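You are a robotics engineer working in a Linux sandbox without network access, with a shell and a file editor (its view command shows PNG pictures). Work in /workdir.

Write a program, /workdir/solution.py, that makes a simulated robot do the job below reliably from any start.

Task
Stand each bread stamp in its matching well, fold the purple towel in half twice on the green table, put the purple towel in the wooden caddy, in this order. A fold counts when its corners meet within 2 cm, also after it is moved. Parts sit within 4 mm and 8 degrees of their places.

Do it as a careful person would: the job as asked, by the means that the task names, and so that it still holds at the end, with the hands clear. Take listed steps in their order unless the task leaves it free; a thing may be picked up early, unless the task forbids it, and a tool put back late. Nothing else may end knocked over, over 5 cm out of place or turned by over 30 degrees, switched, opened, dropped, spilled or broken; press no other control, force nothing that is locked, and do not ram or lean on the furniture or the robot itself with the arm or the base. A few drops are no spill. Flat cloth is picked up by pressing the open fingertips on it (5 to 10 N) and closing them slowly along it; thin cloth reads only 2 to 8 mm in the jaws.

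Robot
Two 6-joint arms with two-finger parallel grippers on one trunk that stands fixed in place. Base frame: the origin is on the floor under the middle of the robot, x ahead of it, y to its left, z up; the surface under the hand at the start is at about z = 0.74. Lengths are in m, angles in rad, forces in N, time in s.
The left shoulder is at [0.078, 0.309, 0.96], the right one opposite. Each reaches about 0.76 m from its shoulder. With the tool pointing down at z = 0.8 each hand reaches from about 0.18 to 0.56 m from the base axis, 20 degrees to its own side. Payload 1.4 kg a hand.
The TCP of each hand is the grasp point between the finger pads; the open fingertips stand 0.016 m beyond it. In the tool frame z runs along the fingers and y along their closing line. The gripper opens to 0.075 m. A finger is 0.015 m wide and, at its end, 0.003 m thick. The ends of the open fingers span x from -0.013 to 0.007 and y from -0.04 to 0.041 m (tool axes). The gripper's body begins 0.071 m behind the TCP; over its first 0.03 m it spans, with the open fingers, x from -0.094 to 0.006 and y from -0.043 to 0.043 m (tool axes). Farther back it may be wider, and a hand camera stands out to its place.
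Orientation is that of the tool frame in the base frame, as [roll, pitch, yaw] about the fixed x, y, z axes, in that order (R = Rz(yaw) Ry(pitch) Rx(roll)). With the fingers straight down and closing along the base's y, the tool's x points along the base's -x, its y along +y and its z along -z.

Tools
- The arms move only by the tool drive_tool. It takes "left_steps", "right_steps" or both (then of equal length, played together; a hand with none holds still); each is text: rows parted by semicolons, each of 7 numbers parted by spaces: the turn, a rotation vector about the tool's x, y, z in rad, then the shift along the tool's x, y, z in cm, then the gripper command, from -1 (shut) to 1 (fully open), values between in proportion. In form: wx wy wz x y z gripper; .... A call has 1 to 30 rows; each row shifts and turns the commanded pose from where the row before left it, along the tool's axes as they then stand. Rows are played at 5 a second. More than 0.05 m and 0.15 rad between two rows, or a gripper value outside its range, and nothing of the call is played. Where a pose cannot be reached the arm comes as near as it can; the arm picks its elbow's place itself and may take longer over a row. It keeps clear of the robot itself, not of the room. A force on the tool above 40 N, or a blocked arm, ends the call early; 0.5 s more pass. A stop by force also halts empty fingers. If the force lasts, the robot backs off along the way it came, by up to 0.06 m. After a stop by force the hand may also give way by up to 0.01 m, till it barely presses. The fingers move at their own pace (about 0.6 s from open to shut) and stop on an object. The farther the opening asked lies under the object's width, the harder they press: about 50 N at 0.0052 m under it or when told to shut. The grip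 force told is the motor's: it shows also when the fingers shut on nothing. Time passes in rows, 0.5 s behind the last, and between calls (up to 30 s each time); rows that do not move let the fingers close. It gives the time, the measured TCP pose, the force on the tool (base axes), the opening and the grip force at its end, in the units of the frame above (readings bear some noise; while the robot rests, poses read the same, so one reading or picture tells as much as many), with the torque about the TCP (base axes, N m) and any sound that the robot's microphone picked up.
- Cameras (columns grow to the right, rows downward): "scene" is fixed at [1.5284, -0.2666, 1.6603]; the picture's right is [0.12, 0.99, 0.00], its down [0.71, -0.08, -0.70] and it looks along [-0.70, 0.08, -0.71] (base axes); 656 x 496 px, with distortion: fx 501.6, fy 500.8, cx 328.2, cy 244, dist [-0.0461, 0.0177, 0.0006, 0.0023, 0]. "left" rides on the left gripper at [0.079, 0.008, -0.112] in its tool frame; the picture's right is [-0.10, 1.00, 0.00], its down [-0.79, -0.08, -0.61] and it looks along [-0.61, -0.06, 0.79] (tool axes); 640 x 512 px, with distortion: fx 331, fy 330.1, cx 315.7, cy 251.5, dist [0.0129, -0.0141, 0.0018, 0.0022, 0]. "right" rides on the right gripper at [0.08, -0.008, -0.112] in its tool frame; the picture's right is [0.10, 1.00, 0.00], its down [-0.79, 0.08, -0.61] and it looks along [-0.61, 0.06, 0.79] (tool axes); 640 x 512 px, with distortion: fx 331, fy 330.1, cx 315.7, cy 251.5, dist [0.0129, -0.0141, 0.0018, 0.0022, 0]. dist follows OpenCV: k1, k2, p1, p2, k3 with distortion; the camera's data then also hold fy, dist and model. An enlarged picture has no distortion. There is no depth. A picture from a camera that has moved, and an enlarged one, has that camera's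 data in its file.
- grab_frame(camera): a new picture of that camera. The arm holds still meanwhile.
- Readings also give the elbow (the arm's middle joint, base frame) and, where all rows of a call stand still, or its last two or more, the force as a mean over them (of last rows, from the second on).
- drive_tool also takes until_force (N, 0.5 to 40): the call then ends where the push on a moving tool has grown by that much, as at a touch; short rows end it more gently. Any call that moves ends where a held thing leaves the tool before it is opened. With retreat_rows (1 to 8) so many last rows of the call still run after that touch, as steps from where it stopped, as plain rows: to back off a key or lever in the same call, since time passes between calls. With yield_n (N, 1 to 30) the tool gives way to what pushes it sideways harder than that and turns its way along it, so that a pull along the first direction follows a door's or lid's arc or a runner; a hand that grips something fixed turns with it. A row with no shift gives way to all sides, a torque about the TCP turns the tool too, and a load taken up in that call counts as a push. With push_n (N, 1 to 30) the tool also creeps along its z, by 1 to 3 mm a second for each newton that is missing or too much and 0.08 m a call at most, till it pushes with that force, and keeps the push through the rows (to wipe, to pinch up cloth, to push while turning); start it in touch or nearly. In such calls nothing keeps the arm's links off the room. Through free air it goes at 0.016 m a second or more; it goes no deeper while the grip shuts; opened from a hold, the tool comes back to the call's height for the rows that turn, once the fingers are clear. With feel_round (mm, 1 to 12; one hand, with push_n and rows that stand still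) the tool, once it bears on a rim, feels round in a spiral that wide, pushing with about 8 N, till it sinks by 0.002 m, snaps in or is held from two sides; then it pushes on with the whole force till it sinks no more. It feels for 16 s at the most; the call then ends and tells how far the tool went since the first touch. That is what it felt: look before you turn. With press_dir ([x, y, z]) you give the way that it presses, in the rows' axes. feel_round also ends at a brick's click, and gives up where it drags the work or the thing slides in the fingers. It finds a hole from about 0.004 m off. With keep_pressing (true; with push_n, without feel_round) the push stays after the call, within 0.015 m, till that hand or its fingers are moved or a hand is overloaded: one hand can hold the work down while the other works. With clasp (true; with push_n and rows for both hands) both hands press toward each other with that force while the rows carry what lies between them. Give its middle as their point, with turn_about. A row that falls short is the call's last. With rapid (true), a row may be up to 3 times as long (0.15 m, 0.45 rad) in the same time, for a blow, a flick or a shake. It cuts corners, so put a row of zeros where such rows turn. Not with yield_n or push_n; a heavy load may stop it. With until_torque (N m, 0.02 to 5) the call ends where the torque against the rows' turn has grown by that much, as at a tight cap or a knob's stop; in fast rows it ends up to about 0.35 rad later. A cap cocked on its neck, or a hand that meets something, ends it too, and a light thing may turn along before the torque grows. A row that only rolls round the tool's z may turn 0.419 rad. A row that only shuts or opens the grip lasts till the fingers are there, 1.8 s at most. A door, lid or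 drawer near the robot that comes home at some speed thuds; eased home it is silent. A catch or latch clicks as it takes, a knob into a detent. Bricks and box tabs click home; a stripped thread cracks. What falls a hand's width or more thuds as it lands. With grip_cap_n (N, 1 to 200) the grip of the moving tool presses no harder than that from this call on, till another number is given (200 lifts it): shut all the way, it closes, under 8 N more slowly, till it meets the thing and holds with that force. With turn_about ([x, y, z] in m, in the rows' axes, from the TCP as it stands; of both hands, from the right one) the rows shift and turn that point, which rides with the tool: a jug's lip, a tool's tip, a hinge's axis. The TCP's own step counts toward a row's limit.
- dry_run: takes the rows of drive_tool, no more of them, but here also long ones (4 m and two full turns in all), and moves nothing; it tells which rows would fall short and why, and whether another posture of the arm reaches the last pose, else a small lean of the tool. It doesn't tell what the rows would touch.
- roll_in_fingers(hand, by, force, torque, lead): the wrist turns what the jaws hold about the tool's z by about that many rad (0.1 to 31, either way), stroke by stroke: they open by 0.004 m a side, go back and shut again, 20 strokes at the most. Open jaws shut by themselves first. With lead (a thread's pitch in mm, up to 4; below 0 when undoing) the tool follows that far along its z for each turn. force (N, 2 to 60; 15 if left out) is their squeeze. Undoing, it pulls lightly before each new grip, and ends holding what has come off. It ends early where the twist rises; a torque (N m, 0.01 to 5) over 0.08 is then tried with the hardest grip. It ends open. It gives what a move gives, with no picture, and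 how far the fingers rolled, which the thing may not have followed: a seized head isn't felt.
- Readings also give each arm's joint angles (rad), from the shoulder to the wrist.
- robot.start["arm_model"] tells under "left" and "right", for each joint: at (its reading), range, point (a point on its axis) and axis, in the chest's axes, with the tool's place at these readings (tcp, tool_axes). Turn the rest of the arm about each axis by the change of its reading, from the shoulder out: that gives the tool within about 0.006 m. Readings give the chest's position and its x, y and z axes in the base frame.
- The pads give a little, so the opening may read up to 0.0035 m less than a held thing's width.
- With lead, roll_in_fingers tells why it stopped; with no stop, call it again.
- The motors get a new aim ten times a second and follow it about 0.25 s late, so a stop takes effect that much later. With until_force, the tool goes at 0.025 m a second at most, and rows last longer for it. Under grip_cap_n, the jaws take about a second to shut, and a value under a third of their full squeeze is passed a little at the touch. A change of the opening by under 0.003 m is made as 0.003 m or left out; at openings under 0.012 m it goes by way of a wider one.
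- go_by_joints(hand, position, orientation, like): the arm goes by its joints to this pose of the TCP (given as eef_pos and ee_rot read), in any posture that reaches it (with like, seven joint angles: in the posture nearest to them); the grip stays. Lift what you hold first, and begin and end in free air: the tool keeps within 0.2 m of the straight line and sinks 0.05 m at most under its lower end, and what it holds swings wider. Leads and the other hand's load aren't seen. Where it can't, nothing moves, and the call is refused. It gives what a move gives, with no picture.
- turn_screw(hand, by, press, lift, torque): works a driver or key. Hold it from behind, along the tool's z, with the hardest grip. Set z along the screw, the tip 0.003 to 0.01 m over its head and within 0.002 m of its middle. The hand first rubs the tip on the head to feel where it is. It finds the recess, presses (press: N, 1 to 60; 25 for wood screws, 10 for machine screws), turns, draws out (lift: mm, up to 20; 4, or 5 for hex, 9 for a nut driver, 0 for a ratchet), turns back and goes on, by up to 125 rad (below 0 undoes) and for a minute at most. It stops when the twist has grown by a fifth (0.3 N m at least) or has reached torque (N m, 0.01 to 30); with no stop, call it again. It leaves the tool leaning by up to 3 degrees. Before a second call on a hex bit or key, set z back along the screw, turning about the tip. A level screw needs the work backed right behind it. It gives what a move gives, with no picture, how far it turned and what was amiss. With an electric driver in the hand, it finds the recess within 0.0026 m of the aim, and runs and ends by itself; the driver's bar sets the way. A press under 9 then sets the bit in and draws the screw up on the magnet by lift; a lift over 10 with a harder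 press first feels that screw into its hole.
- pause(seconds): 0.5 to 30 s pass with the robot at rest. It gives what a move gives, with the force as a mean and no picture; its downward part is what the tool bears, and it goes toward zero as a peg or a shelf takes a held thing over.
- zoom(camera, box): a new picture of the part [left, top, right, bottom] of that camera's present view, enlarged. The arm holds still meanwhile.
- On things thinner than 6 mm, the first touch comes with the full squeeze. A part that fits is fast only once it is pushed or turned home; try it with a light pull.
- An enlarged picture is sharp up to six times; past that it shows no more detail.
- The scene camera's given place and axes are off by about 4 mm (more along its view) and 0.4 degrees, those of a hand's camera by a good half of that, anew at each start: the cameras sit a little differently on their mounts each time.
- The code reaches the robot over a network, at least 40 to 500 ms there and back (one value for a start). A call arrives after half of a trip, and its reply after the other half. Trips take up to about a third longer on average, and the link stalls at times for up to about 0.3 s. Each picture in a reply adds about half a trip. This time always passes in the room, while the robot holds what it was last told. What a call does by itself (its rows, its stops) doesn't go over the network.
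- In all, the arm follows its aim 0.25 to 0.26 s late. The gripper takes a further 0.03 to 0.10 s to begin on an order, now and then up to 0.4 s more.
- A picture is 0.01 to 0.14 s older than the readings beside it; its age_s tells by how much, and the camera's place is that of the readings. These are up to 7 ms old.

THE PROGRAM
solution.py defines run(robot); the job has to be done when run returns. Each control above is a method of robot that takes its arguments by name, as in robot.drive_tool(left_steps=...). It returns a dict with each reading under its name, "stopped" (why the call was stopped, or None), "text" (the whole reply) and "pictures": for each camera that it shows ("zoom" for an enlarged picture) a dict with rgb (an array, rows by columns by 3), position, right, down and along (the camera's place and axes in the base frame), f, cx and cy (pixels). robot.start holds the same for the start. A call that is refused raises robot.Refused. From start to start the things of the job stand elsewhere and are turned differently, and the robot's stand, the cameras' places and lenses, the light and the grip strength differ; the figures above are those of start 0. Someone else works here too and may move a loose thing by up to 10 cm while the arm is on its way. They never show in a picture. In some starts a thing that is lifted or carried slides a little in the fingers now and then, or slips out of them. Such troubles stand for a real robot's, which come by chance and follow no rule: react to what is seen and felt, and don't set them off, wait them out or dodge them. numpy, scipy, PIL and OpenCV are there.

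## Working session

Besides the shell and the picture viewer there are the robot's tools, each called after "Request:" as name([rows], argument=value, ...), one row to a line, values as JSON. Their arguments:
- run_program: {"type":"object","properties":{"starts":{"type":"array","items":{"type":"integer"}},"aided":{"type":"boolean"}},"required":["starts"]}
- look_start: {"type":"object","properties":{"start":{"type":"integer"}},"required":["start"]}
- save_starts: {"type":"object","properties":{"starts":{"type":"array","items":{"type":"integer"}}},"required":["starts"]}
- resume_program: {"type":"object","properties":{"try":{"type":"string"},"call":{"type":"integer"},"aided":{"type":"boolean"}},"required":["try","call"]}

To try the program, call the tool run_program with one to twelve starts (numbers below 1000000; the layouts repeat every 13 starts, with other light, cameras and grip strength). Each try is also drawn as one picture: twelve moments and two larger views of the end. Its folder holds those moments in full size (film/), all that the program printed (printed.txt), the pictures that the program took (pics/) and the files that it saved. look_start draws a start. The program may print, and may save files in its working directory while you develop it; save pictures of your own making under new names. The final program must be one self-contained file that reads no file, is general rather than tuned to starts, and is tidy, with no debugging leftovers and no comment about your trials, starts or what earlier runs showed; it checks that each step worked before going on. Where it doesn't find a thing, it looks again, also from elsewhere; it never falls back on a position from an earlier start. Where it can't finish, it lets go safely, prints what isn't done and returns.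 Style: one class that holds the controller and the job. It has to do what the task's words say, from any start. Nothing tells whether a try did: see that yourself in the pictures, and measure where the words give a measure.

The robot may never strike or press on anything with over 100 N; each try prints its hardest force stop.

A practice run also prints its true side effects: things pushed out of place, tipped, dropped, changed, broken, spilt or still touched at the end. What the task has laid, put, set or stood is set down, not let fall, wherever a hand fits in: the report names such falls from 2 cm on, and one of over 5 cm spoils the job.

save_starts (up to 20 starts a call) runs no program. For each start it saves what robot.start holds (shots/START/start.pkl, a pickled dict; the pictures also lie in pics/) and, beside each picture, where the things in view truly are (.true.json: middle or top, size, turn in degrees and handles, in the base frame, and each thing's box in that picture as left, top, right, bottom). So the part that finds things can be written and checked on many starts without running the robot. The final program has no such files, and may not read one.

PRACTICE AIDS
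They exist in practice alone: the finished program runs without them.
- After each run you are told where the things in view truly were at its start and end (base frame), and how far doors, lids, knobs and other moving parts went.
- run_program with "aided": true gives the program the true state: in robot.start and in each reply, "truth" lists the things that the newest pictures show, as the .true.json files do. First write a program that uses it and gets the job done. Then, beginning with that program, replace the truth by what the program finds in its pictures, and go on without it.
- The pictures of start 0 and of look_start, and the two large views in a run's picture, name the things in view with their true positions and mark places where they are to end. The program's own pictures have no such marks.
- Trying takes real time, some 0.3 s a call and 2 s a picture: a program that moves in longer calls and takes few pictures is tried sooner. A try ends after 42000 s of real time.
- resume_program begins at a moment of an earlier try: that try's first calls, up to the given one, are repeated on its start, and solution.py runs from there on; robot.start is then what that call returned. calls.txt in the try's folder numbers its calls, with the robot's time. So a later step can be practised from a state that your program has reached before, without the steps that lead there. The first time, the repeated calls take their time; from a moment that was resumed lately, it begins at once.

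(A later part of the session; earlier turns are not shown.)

```bash
cd /workdir && ls src && wc -l src/*.py && cat src/build.sh && cat src/c_towel.py
```

```text
a_clear.py
a_head.py
a_stamps.py
b_job.py
build.sh
c_a_stamps.py
c_b_stamps.py
c_towel.py
cl.sh
dev_tail.py
e66.py
e80.py
e81.py
e82.py
e83.py
e84.py
e85.py
e86.py
e87.py
e88.py
e90.py
f.sh
g.sh
l.sh
last.sh
release.py
res.sh
st.sh
x_cloth.py
    47 src/a_clear.py
   538 src/a_head.py
    97 src/a_stamps.py
   219 src/b_job.py
   106 src/c_a_stamps.py
   244 src/c_b_stamps.py
   423 src/c_towel.py
   136 src/dev_tail.py
     5 src/e66.py
     2 src/e80.py
    10 src/e81.py
     3 src/e82.py
    23 src/e83.py
    23 src/e84.py
    38 src/e85.py
     7 src/e86.py
    29 src/e87.py
    19 src/e88.py
    20 src/e90.py
    10 src/release.py
     0 src/x_cloth.py
  1999 total
#!/bin/sh
# build.sh experiment.py
cd /workdir/src; cat a_head.py a_stamps.py a_clear.py b_job.py $(ls c_*.py 2>/dev/null) dev_tail.py x_cloth.py "$1" > ../solution.py; python -c "import ast;ast.parse(open('../solution.py').read())"

    # ---- handling cloth

    def tip(self, hand):
        return fingertips(*self.pose(hand))

    def leaning(self, hand, point, axes, way, *rest, **named):
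        """The step to a point with the fingers leaned toward a way as little as the arm's reach allows."""
        for lean in np.arange(0, 1.2, 0.02):
            step = tips_at(point, turn(lean * np.cross(way, Z)) @ axes, *rest, **named)
            if self.room(hand, *step[:2]) > 0.06:
                return step
        raise Trouble(f"the {hand} hand can't reach {point.round(2)}")

    def reaching(self, hand, point, axes, *rest, **named):
        return self.leaning(hand, point, axes, unit(flat(point) - flat(shoulder(hand))), *rest, **named)

    def holds_cloth(self, hand):
        return self.goal[hand].opening == 0 and 0.0012 < self.width(hand) < 0.02

    def check_hold(self, *hands):
        if not all(map(self.holds_cloth, hands)):
            raise Trouble("the towel is not in the fingers")

    def pinch(self, hands, spots, axes):
        """Presses the open fingertips on the cloth and closes them along it."""
        aims, misses = dict(spots), dict.fromkeys(hands, 0)

        def at(hand, height, *rest):
            return tips_at(aims[hand] + height * Z, axes[hand], *rest)

        for _ in range(3):
            aims = {hand: aims[hand] - misses[hand] for hand in hands}
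            self.lead({hand: [at(hand, 0.015, 0.04, 0), at(hand, 0.006), at(hand, -0.001, 0.04, 4, 2)] for hand in hands})
            misses = {hand: flat(self.tip(hand)) - spots[hand] for hand in hands}
            self.note(misses=list(misses.values()))
            if max(abs(misses[hand] @ axes[hand][:, 1]) for hand in hands) < 0.0025:
                break
        for _ in range(3):  # cloth that springs up between the jaws can stop the call
            if not self.drive({hand: [Step(opening=max(0.017, self.width(hand)), push=7), at(hand, -0.001, 0.017, 7, 6)] for hand in hands}):
                break
        self.drive({hand: [at(hand, -0.001, 0.0, 7), Step(rows=3)] for hand in hands}, grip_cap_n=40)
        self.note(w=[self.width(hand) for hand in hands], grip=[self.reading[hand + '_grip_force'] for hand in hands])
        for _ in range(3):
            weak = [hand for hand in hands if self.reading[hand + "_grip_force"] < 10]
            if weak:
                self.drive({hand: [tips_at(flat(self.tip(hand)), axes[hand], push=0)] for hand in hands})
                self.drive({hand: [Step(opening=self.width(hand) + 0.004), Step(opening=0.0), Step(rows=2)] for hand in weak})
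                self.note(w=[self.width(hand) for hand in hands], grip=[self.reading[hand + '_grip_force'] for hand in hands])

    def slide(self, hand, points, angles, push, jaws=None, opening=FULL_OPENING, exact=None):
        """Presses the open fingertips on cloth and leads it through these points, turned by these angles.

        The jaws may be wanted along a given line, and the length of the slide may be wanted exact along another.
        """
        azimuths = np.arange(0, 2 * np.pi, 0.1) if jaws is None else heading(jaws) + np.array([-1, 1]) * np.pi / 2
        spins, choices = np.array([turn(angle * Z) for angle in angles]), []
        for azimuth, tilt in product(azimuths, np.arange(-0.6, 0.81, 0.1)):
            axes = spins @ tool_axes(azimuth, tilt)
            positions = points - axes @ FINGERTIP
            room, rolls = self.room(hand, positions + 0.03 * Z, axes).min(), self.joints(hand, positions, axes)[:, 5]
            if room > 0.02 and abs(np.diff(rolls)).max() < 2:
                choices.append((abs(tilt) + 20 * max(0, 0.15 - room) + 0.05 * abs(rolls).max(), positions, axes))
        for _, positions, axes in sorted(choices, key=lambda choice: choice[0]):
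            if hand_gaps(positions + 0.005 * Z, axes, opening, self.bodies()).min() > 0.006:
                break
        else:
            raise Trouble(f"the {hand} hand can't slide the towel there")
        leg = points[-1] - points[-2]
        positions[-1] += leg * min(0.3, 0.009 / (np.linalg.norm(leg) + 1e-9))  # as far as the soft joints trail
        steps = [Step(*pose) for pose in zip(positions, axes)]
        self.note(slide=axes[0][:, 2], jaws=axes[0][:, 1], shift=points[-1] - points[0], angle=angles[-1])
        self.travel(hand, Step(positions[0] + 0.035 * Z, axes[0], opening))
        self.lead({hand: [Step(positions[0] + 0.012 * Z), steps[0]._replace(push=push, rows=3)]}, 0.03)
        end = self.tip(hand) + points[-1] - points[0]
        self.lead({hand: [*steps[1:], Step(rows=1)]}, 0.03)
        for _ in range(0 if exact is None else 4):
            way = exact * np.sign(leg @ exact)
            lack = (end - self.tip(hand)) @ way + 0.002  # the cloth yields before it follows
            self.note(lack=lack)
            if lack < 0.0012:
                break
            self.lead({hand: [Step(self.goal[hand].position + (lack + 0.001) * way, rows=2)]})
        self.lead({hand: [Step(self.pose(hand)[0], push=0, rows=2), Step(self.pose(hand)[0] + 0.04 * Z)]}, 0.03)
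        self.travel(hand, Step(*self.rest_pose(hand), FULL_OPENING))

    # ---- finding the towel

    def towel_views(self, middle, width):
        """Views in which to look for the towel, each with its middle: around a point, all over its side of the table, and from a hand."""
        yield self.scene_view(middle, width), middle
        middle = self.table_corner + [0.2, 0.36, 0]
        yield self.scene_view(middle, 1.1), middle
        view = self.look_at(RIGHT, middle, 0.5)
        self.park(RIGHT)
        yield view, middle

    def find_towel(self):
        """The open towel's middle and the directions of its sides, from its far edge."""
        for view, middle in self.towel_views(self.table_corner + [0.2, 0.28, 0], 0.75):
            points = towel_points(view, middle)
            if len(points) > 0.55 * TOWEL_WIDTH * TOWEL_LENGTH * 1e6:
                far_left, far_right = corner_of(points, X + Y), corner_of(points, X - Y)
                along = unit(far_left - far_right)
                across = np.cross(along, Z)
                whole = np.linalg.norm(far_left - far_right) > TOWEL_LENGTH - 0.015
                far = (far_left + far_right) / 2 if whole else far_left - TOWEL_LENGTH / 2 * along
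                return Record(middle=far - TOWEL_WIDTH / 2 * across, across=across, along=along, whole=whole)
        raise Trouble("the towel is not seen lying open")

    def find_folded(self, middle, width, way, height=0.003):
        """The rectangle around the folded towel."""
        for view, middle in self.towel_views(middle, width):
            points = towel_points(view, middle, height)
            points = points[points[:, 1] > self.table_corner[1]]
            pixels = project(view, points)
            if len(points) > 0.12 * TOWEL_WIDTH * TOWEL_LENGTH * 1e6 and (pixels > 4).all() and (pixels < np.array(view.image.shape[1::-1]) - 5).all():
                return rectangle_of(points, way)
        raise Trouble("the towel is not seen")

    def find_strip(self):
        """The once folded towel. Its right end may hang over the table's edge, so it is measured from its left end."""
        strip = self.find_folded(self.table_corner + [0.1, 0.29, 0], 0.7, Y)
        if strip.breadth > 0.2 or strip.length < 0.3:
            raise Trouble("the towel does not lie folded once")
        strip.middle, strip.length = strip.middle + (strip.length - STRIP_LENGTH) / 2 * strip.along, STRIP_LENGTH
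        return strip

    def find_packet(self, height=0.008):
        """The twice folded towel, whose length points to its loop."""
        packet = self.find_folded(self.packet.middle, 0.5, self.packet.along, height)
        if packet.breadth > 0.22 or packet.length > 0.3:
            raise Trouble("the towel does not lie folded twice")
        self.packet = packet
        return packet

    # ---- folding

    def drag_towel(self, towel, shift):
        """Slides the open towel by the side that leads."""
        spots = [towel.middle + (TOWEL_LENGTH / 2 - 0.05) * np.sign(shift @ towel.along) * towel.along + part * towel.across
                 for part in np.arange(-0.11, 0.111, 0.01)]
        for spot in sorted(spots, key=lambda spot: -unit(spot - towel.middle) @ shift):
            ends = np.array([spot, spot + shift])
            if ends[:, 0].min() > self.table_corner[0] + 0.035:
                with suppress(Trouble):
                    return self.slide(RIGHT, ends - 0.002 * Z, [0, 0], 5, towel.along, 0.05)
        raise Trouble("the towel can't be slid within reach")

    def middle_spots(self, towel, shift=0):
        return {hand: towel.middle + shift + SIDE[hand] * (TOWEL_LENGTH / 2 - HEM_INSET) * towel.along for hand in SIDE}

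    def middle_axes(self, hand, towel, spot):
        """How a hand takes the open towel at a spot; the left one has to lean for it."""
        return self.leaning(hand, spot + 0.03 * Z - 0.004 * towel.along, tool_axes(heading(-towel.along), 0), -towel.along).axes

    def middle_lean(self, towel, shift=0):
        """How far the hands would lean to take the open towel, if that can be done well within the table's edges."""
        spots = self.middle_spots(towel, shift)
        if all(((spot - self.table_corner)[:2] > [0.045, HEM_INSET + 0.025]).all() for spot in spots.values()):
            with suppress(Trouble):
                return max(np.arccos(-self.middle_axes(hand, towel, spot)[2, 2]) for hand, spot in spots.items())
        return np.pi

    def towel_within_reach(self):
        """Slides the towel till both hands reach its long middle line."""
        for _ in range(4):
            towel = self.find_towel()
            self.note(lean=self.middle_lean(towel))
            if towel.whole and self.middle_lean(towel) < 0.53:
                return towel
            aside = self.caddy.t[1] - 0.165 - TOWEL_LENGTH / 2 * towel.along[1] - TOWEL_WIDTH / 2 * abs(towel.across[1]) - towel.middle[1]
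            shifts = [aside * Y + ahead * X for ahead in np.arange(-0.07, 0.071, 0.01)]
            self.drag_towel(towel, min(shifts, key=lambda shift: max(0.4, self.middle_lean(towel, shift)) + 2 * abs(shift[0])))
        raise Trouble("the towel does not come within reach")

    def see_middle(self, hand, towel, rough):
        """The spot on the open towel's middle line, as the hand sees it that hovers roughly over it."""
        view = self.hand_view(hand)
        points, outward = towel_points(view, rough, 0.001, (0.25, 0.2)), SIDE[hand] * towel.along
        across = (border_of(points, rough - 0.035 * towel.along, towel.across) - rough) @ towel.across - TOWEL_WIDTH / 2
        along = (border_of(points, rough + 0.09 * towel.across, outward) - rough) @ outward - HEM_INSET
        by_stripes = stripes_beside(view, rough, towel.across) - MIDDLE_STRIPE
        self.note(across=across, along=along, stripes=by_stripes)
        if max(abs(across), abs(along)) > 0.03:
            raise Trouble("the towel is not where it was")
        return rough + next(iter(by_stripes[abs(by_stripes - across) < 0.02]), across) * towel.across + along * outward

    def lifts_evenly(self, hand, towel):
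        """Whether a hand has raised the towel in a single ridge along its middle."""
        seen = stripes_beside(self.hand_view(hand), self.tip(hand), towel.across)
        self.note(up=seen, w=self.width(hand), lean=np.arccos(-self.pose(hand)[1][2, 2]), room=self.room(hand, *self.pose(hand)))
        return any((abs(seen[:, None] - nearness * PINCHED_STRIPES) < 0.006).any(0).sum() >= 3 for nearness in (1, 1.06, 1.12))

    def take_middle(self, towel):
        """Pinches up the open towel at two spots; a hand that gets it unevenly smooths it out and tries again."""
        spots, empty = self.middle_spots(towel), list(SIDE)
        axes = {hand: self.middle_axes(hand, towel, spots[hand]) for hand in SIDE}

        def at(hand, height, *rest, **named):
            return tips_at(spots[hand] + height * Z, axes[hand], *rest, **named)

        self.lead(self.swing({hand: at(hand, 0.03, 0.04) for hand in SIDE}))
        for tries in range(4):
            for hand in empty:
                spots[hand] = self.see_middle(hand, towel, spots[hand])
                axes[hand] = self.middle_axes(hand, towel, spots[hand])
            self.pinch(empty, spots, axes)
            self.lead({hand: [at(hand, 0.02, push=0, rows=2)] for hand in empty})
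            empty = [hand for hand in empty if not (self.holds_cloth(hand) and (tries == 3 or self.lifts_evenly(hand, towel)))]
            if not empty:
                return spots, axes
            self.lead({hand: [at(hand, -0.001, push=5, rows=3), Step(opening=0.046, rows=5), at(hand, 0.03, push=0, rows=2)] for hand in empty})
        raise Trouble("the towel is not in the fingers")

    def fold_lengthwise(self):
        """Lifts the towel by its long middle line, so that the halves hang together, and draws it back onto the table."""
        towel = self.towel_within_reach()
        spots, axes = self.take_middle(towel)
        self.peek(spots)
        taut = np.linalg.norm(spots[LEFT] - spots[RIGHT]) / 2 + 0.005
        edge = flat([self.table_corner[0], self.caddy.t[1] - 0.41])

        def held(hand, ahead, height, *rest, **named):
            straight = turn(-heading(towel.across) * Z) @ axes[hand]
            return self.leaning(hand, edge + [ahead, SIDE[hand] * taut, height], straight, -Y, *rest, **named)

        self.lead({hand: [held(hand, towel.middle[0] - edge[0] - 0.06, 0.13), held(hand, -0.03, 0.17), held(hand, -0.03, 0.05)] for hand in SIDE}, 0.03)
        self.check_hold(*SIDE)
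        self.note(w=[self.width(hand) for hand in SIDE], grip=[self.reading[hand + '_grip_force'] for hand in SIDE])
        self.lead({hand: [held(hand, 0.09, 0.035), held(hand, 0.16, 0.015), held(hand, 0.172, 0.012, 0.024, rows=2),
                          held(hand, 0.19, 0.012, rows=2), held(hand, 0.18, 0.065)] for hand in SIDE}, 0.02)
        self.park(*SIDE)
        self.find_strip()

    def see_hem(self, hand, cloth, inward, inset):
        """Points on the cloth's hem, inset from its open side, on that side and on the table's edge, as a hand sees them."""
        rough = cloth.middle - cloth.length / 2 * cloth.along
        edge, open_side = rough - (rough - self.table_corner) @ inward * inward, SIDE[hand] * cloth.across
        point = edge + 0.035 * inward + 0.02 * open_side
        view = self.look_at(hand, point, 0.28, swerve=angle_between(point - shoulder(hand), np.cross(inward, Z)))
        side = border_of(towel_points(view, rough), rough + 0.04 * cloth.along, open_side)
        grip = border_of(towel_points(view, rough, rim=False), side - inset * open_side, -cloth.along)
        found = edge_beside(view, grip - (grip - edge) @ inward * inward, inward)
        self.note(rough=rough, side=side, hem=grip, edge=found)
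        self.table_corner = self.table_corner + (found - edge) @ inward * inward
        if abs((grip - rough) @ cloth.along) > 0.03 or abs((side - rough) @ open_side - cloth.breadth / 2) > 0.03:
            raise Trouble("the towel is not where it was")
        return Record(grip=grip, side=side, edge=found)

    def hem_over_edge(self, hand, find, place, inward, inset):
        """Slides the cloth till its hem juts past the table's edge at this place along it, but not so far as to droop."""
        along = np.cross(inward, Z)
        for slides in range(6):
            cloth = find()
            middle, angle = cloth.middle - cloth.length / 2 * cloth.along, angle_between(cloth.along, inward)
            hem = self.see_hem(hand, cloth, inward, inset) if -0.04 < (middle - self.table_corner) @ inward < 0.11 else None
            grip = hem.grip if hem else middle
            short, aside = (grip - self.table_corner) @ inward + OVERHANG, (middle - self.table_corner) @ along - place
            self.note(length=cloth.length, breadth=cloth.breadth, angle=angle, short=short, aside=aside)
            if hem and abs(angle) < 0.1 and abs(aside) < 0.016 and abs(short) < 0.004 + 0.0005 * slides:
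                return cloth, hem
            spot = middle + (0.125 if short > -0.03 else cloth.length - 0.125) * cloth.along
            goal = grip - short * inward - aside * along + turn(angle * Z) @ (spot - grip)
            self.slide(hand, np.array([spot, goal]), [0, angle], 5, along, 0.06, inward)
        raise Trouble("the towel does not come to the table's edge")

    def scoop(self, hand, edge, inward):
        """Brings one finger up the table's side under the jutting hem and shuts the jaws on all layers; returns the hand's tilt."""
        def lower_tip(out, up, most, opening, **named):
            for lean in np.arange(most, 0, -0.01):
                axes = edge_axes(inward, lean, tilt)
                step = tips_at(edge - out * inward + up * Z + opening / 2 * axes[:, 1], axes, opening, **named)
                if (step.position - axes @ WRIST_TO_TCP)[0] > CHEST_CLEAR:
                    break
            return step

        for tilt in np.arange(0.27, 0.9, 0.02):
            around = [lower_tip(0.026, 0.02, 0.4, 0.072), lower_tip(0.025, -0.02, 0.5, 0.072), lower_tip(0.001, -0.028, 0.7, 0.072)]
            up = [lower_tip(0.001, -0.006, 0.7, 0.045), lower_tip(-0.001, 0.004, 0.7, 0.02), Step(rows=1)]
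            shut = lower_tip(-0.001, 0.004, 0.7, 0.0, rows=3)
            if min(self.room(hand, *step[:2]) for step in (*around, shut)) > 0.06:
                break
        self.travel(hand, around[0])
        self.lead({hand: around[1:]}, 0.02)
        self.show(hand, tag=tilt)
        self.lead({hand: up}, 0.01)
        self.drive({hand: [shut, Step(rows=3)]}, grip_cap_n=40)
        self.raw('RES shut', edge)
        self.check_hold(hand)
        return tilt

    def see_tail(self, strip):
        """The loose corner at the strip's left end, as the right hand sees it."""
        rough = strip.middle + strip.length / 2 * strip.along - strip.breadth / 2 * strip.across
        view = self.look_at(RIGHT, rough + 0.03 * strip.across, 0.25, swerve=angle_between(rough - shoulder(RIGHT), X))
        return corner_of(towel_points(view, rough, 0.002, (0.06, 0.06)), strip.along - strip.across)

    def fold_across(self):
        """Takes the strip's right hem by its faces and lays it on the left one."""
        strip, hem = self.hem_over_edge(RIGHT, self.find_strip, 0.1, Y, 0.072)
        tail = self.see_tail(strip)
        if np.linalg.norm(self.see_hem(RIGHT, strip, Y, 0.072).grip - hem.grip) > 0.008:
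            raise Trouble("the towel has been moved")
        along, across, tilt = strip.along, strip.across, self.scoop(RIGHT, hem.edge, Y)
        start = flat(self.tip(RIGHT))
        bite, aside = (hem.edge - hem.grip) @ along, (start - hem.side) @ across

        def held(point, height, lean, *rest, **named):
            return self.leaning(RIGHT, point + height * Z, edge_axes(Y, lean, tilt), X, *rest, **named)

        self.lead({RIGHT: [held(start + 0.005 * along, 0.03, 0.6), held(start + 0.04 * along, 0.08, 0.3), held(start + 0.12 * along, 0.14, 0)]}, 0.03)
        self.check_hold(RIGHT)
        end = tail + aside * across - (bite - 0.002) * along
        self.note(bite=bite, aside=aside, tail=tail, end=end, w=self.width(RIGHT))
        self.lead({RIGHT: [held(end - 0.19 * along, 0.145, -0.35), held(end - 0.11 * along, 0.1, -0.55), held(end - 0.04 * along, 0.045, -0.7),
                           held(end - 0.005 * along, 0.028, -0.7), held(end, 0.018, -0.7), Step(rows=1)]}, 0.025)
        self.check_hold(RIGHT)
        self.note(miss=self.tip(RIGHT) - end, w=self.width(RIGHT))
        self.lead({RIGHT: [Step(opening=0.016, rows=3), held(end + 0.032 * along, 0.022, -0.7), held(end + 0.035 * along, 0.1, -0.3)]}, 0.02)
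        self.park(RIGHT)
        self.packet = Record(middle=end - 0.1 * along, along=-along)
        self.find_packet()

    # ---- stowing

    def in_compartment(self, x, y, height=0.0):
        return placed(self.caddy, np.array([x, y - 0.036, height]))

    def turn_packet(self):
        """Slides the folded towel to the caddy's side and turns its loop away from the robot."""
        goal, parts = flat([self.table_corner[0] + 0.145, self.caddy.t[1] - 0.25]), np.linspace(0, 1, 7)
        for _ in range(4):
            packet = self.find_packet()
            angle = angle_between(packet.along, X)
            self.note(length=packet.length, breadth=packet.breadth, miss=packet.middle - goal, angle=angle)
            if abs(angle) < 0.3 and np.linalg.norm(packet.middle - goal) < 0.06:
                return
            points = packet.middle + np.c_[np.minimum(1, 3 * parts), parts, parts] * (goal - packet.middle)
            self.slide(RIGHT, points + 0.003 * Z, parts * (angle + np.clip(0.1 * angle, -0.06, 0.06)), 6)
            self.packet = Record(middle=goal, along=X)
        raise Trouble("the folded towel does not come to the caddy")

    def carry_in(self):
        """Takes the folded towel by its four hems, lifts it till it hangs and lays it in the compartment, loop first.

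        It is held near its four loose corners. A swing to the side on the way down spreads out the closed corner, which droops.
        """
        self.turn_packet()
        packet, hem = self.hem_over_edge(LEFT, self.find_packet, self.table_corner[1] - self.caddy.t[1] + 0.25, X, 0.055)
        self.follow_caddy(self.scene_view(self.caddy.t, 0.62))
        tilt = self.scoop(LEFT, hem.edge, X)
        start = flat(self.tip(LEFT))
        aside = (hem.side - start) @ packet.across - 0.082

        def held(point, lean):
            return self.reaching(LEFT, point, edge_axes(X, lean, tilt))

        def over(x, y, height, lean=0.7):
            return held(self.in_compartment(x, y + aside, height), lean)

        self.go(held(start + [0.015, 0, 0.04], 0.45), held(start + [0.05, 0, 0.13], 0.55), held(start + [0.1, 0, 0.21], 0.6),
                held(start + [0.13, 0, 0.285], 0.6), pace=0.028)
        self.check_hold(LEFT)
        self.go(over(0.113, -0.02, 0.285), Step(rows=2), pace=0.028)
        self.check_hold(LEFT)
        self.raw('RES over', self.in_compartment(0.1, -0.09, 0.12))
        self.go(over(0.113, -0.02, 0.23), over(0.075, 0, 0.19), over(0.023, 0.035, 0.14), over(-0.027, 0.05, 0.095), Step(rows=1), pace=0.02)
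        self.raw('RES low', self.in_compartment(0, -0.09, 0.05))
        self.go(over(-0.057, 0.03, 0.06), Step(rows=1), over(-0.075, -0.006, 0.03), Step(rows=1), pace=0.02)
        self.packet = Record(middle=self.in_compartment(0, 0), along=X)
        self.raw('RES down', self.in_compartment(0, -0.09, 0.05))
        self.go(Step(opening=0.018, rows=3), over(-0.114, -0.003, 0.04), over(-0.126, 0, 0.12, 0.5), pace=0.02)
        self.park(LEFT)

    def stow_towel(self):
        """Brings the folded towel into the caddy and slides it till it lies between the walls."""
        if not covers(self.caddy, self.packet.middle):
            self.carry_in()
        for slides in range(4):
            goal, packet = self.in_compartment(0, 0), self.find_packet(0.016)
            sides = np.array([packet.length * packet.along, packet.breadth * packet.across])
            jut = (abs((packet.middle - goal) @ self.caddy.R) + abs(sides @ self.caddy.R).sum(0) / 2)[:2] - COMPARTMENT
            angle = angle_between(packet.along, self.caddy.R[:, 0])
            self.note(length=packet.length, breadth=packet.breadth, miss=packet.middle - goal, angle=angle, jut=jut)
            if jut.max() < 0.005 + 0.004 * slides:
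                return
            if slides < 3:
                self.slide(LEFT, np.array([packet.middle, goal]) + 0.011 * Z, [0, 1.1 * angle], 7)
        raise Trouble("the towel does not lie flat in the caddy")

    # ---- the job

    def let_go(self):
        """Sets down what the hands hold, opens them and brings them to rest."""
        self.set_stamp_down()
        holding = [hand for hand in SIDE if self.holds_cloth(hand) and self.tip(hand)[2] > TABLE_Z + 0.04]
        with suppress(Trouble):
            if holding:
                self.drive({hand: [Step(self.goal[hand].position + (TABLE_Z + 0.04 - self.tip(hand)[2]) * Z)] for hand in holding}, until_force=15)
        for hand in SIDE:
            self.clear_hand(hand)
        with suppress(Trouble):
            self.park(*SIDE)

    def attempt(self, step):
        """Does a step of the job, beginning anew after a mishap; returns whether it got done."""
        for _ in range(3):
            try:
                step()
                return True
            except (Trouble, self.robot.Refused) as trouble:
                print(f"Stopped: {trouble}.")
                self.let_go()
        return False

    def run(self):
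        steps = [("finding the caddy", self.calibrate), ("standing the stamps in their wells", self.stand_stamps),
                 ("the towel's first fold", self.fold_lengthwise), ("the towel's second fold", self.fold_across),
                 ("putting the towel in the caddy", self.stow_towel), ("the last check of the stamps", self.stand_stamps)]
        while steps and self.attempt(steps[0][1]):
            steps.pop(0)
        print("Not done: " + ", ".join(name for name, _ in steps) + "." if steps else "Done.")
```

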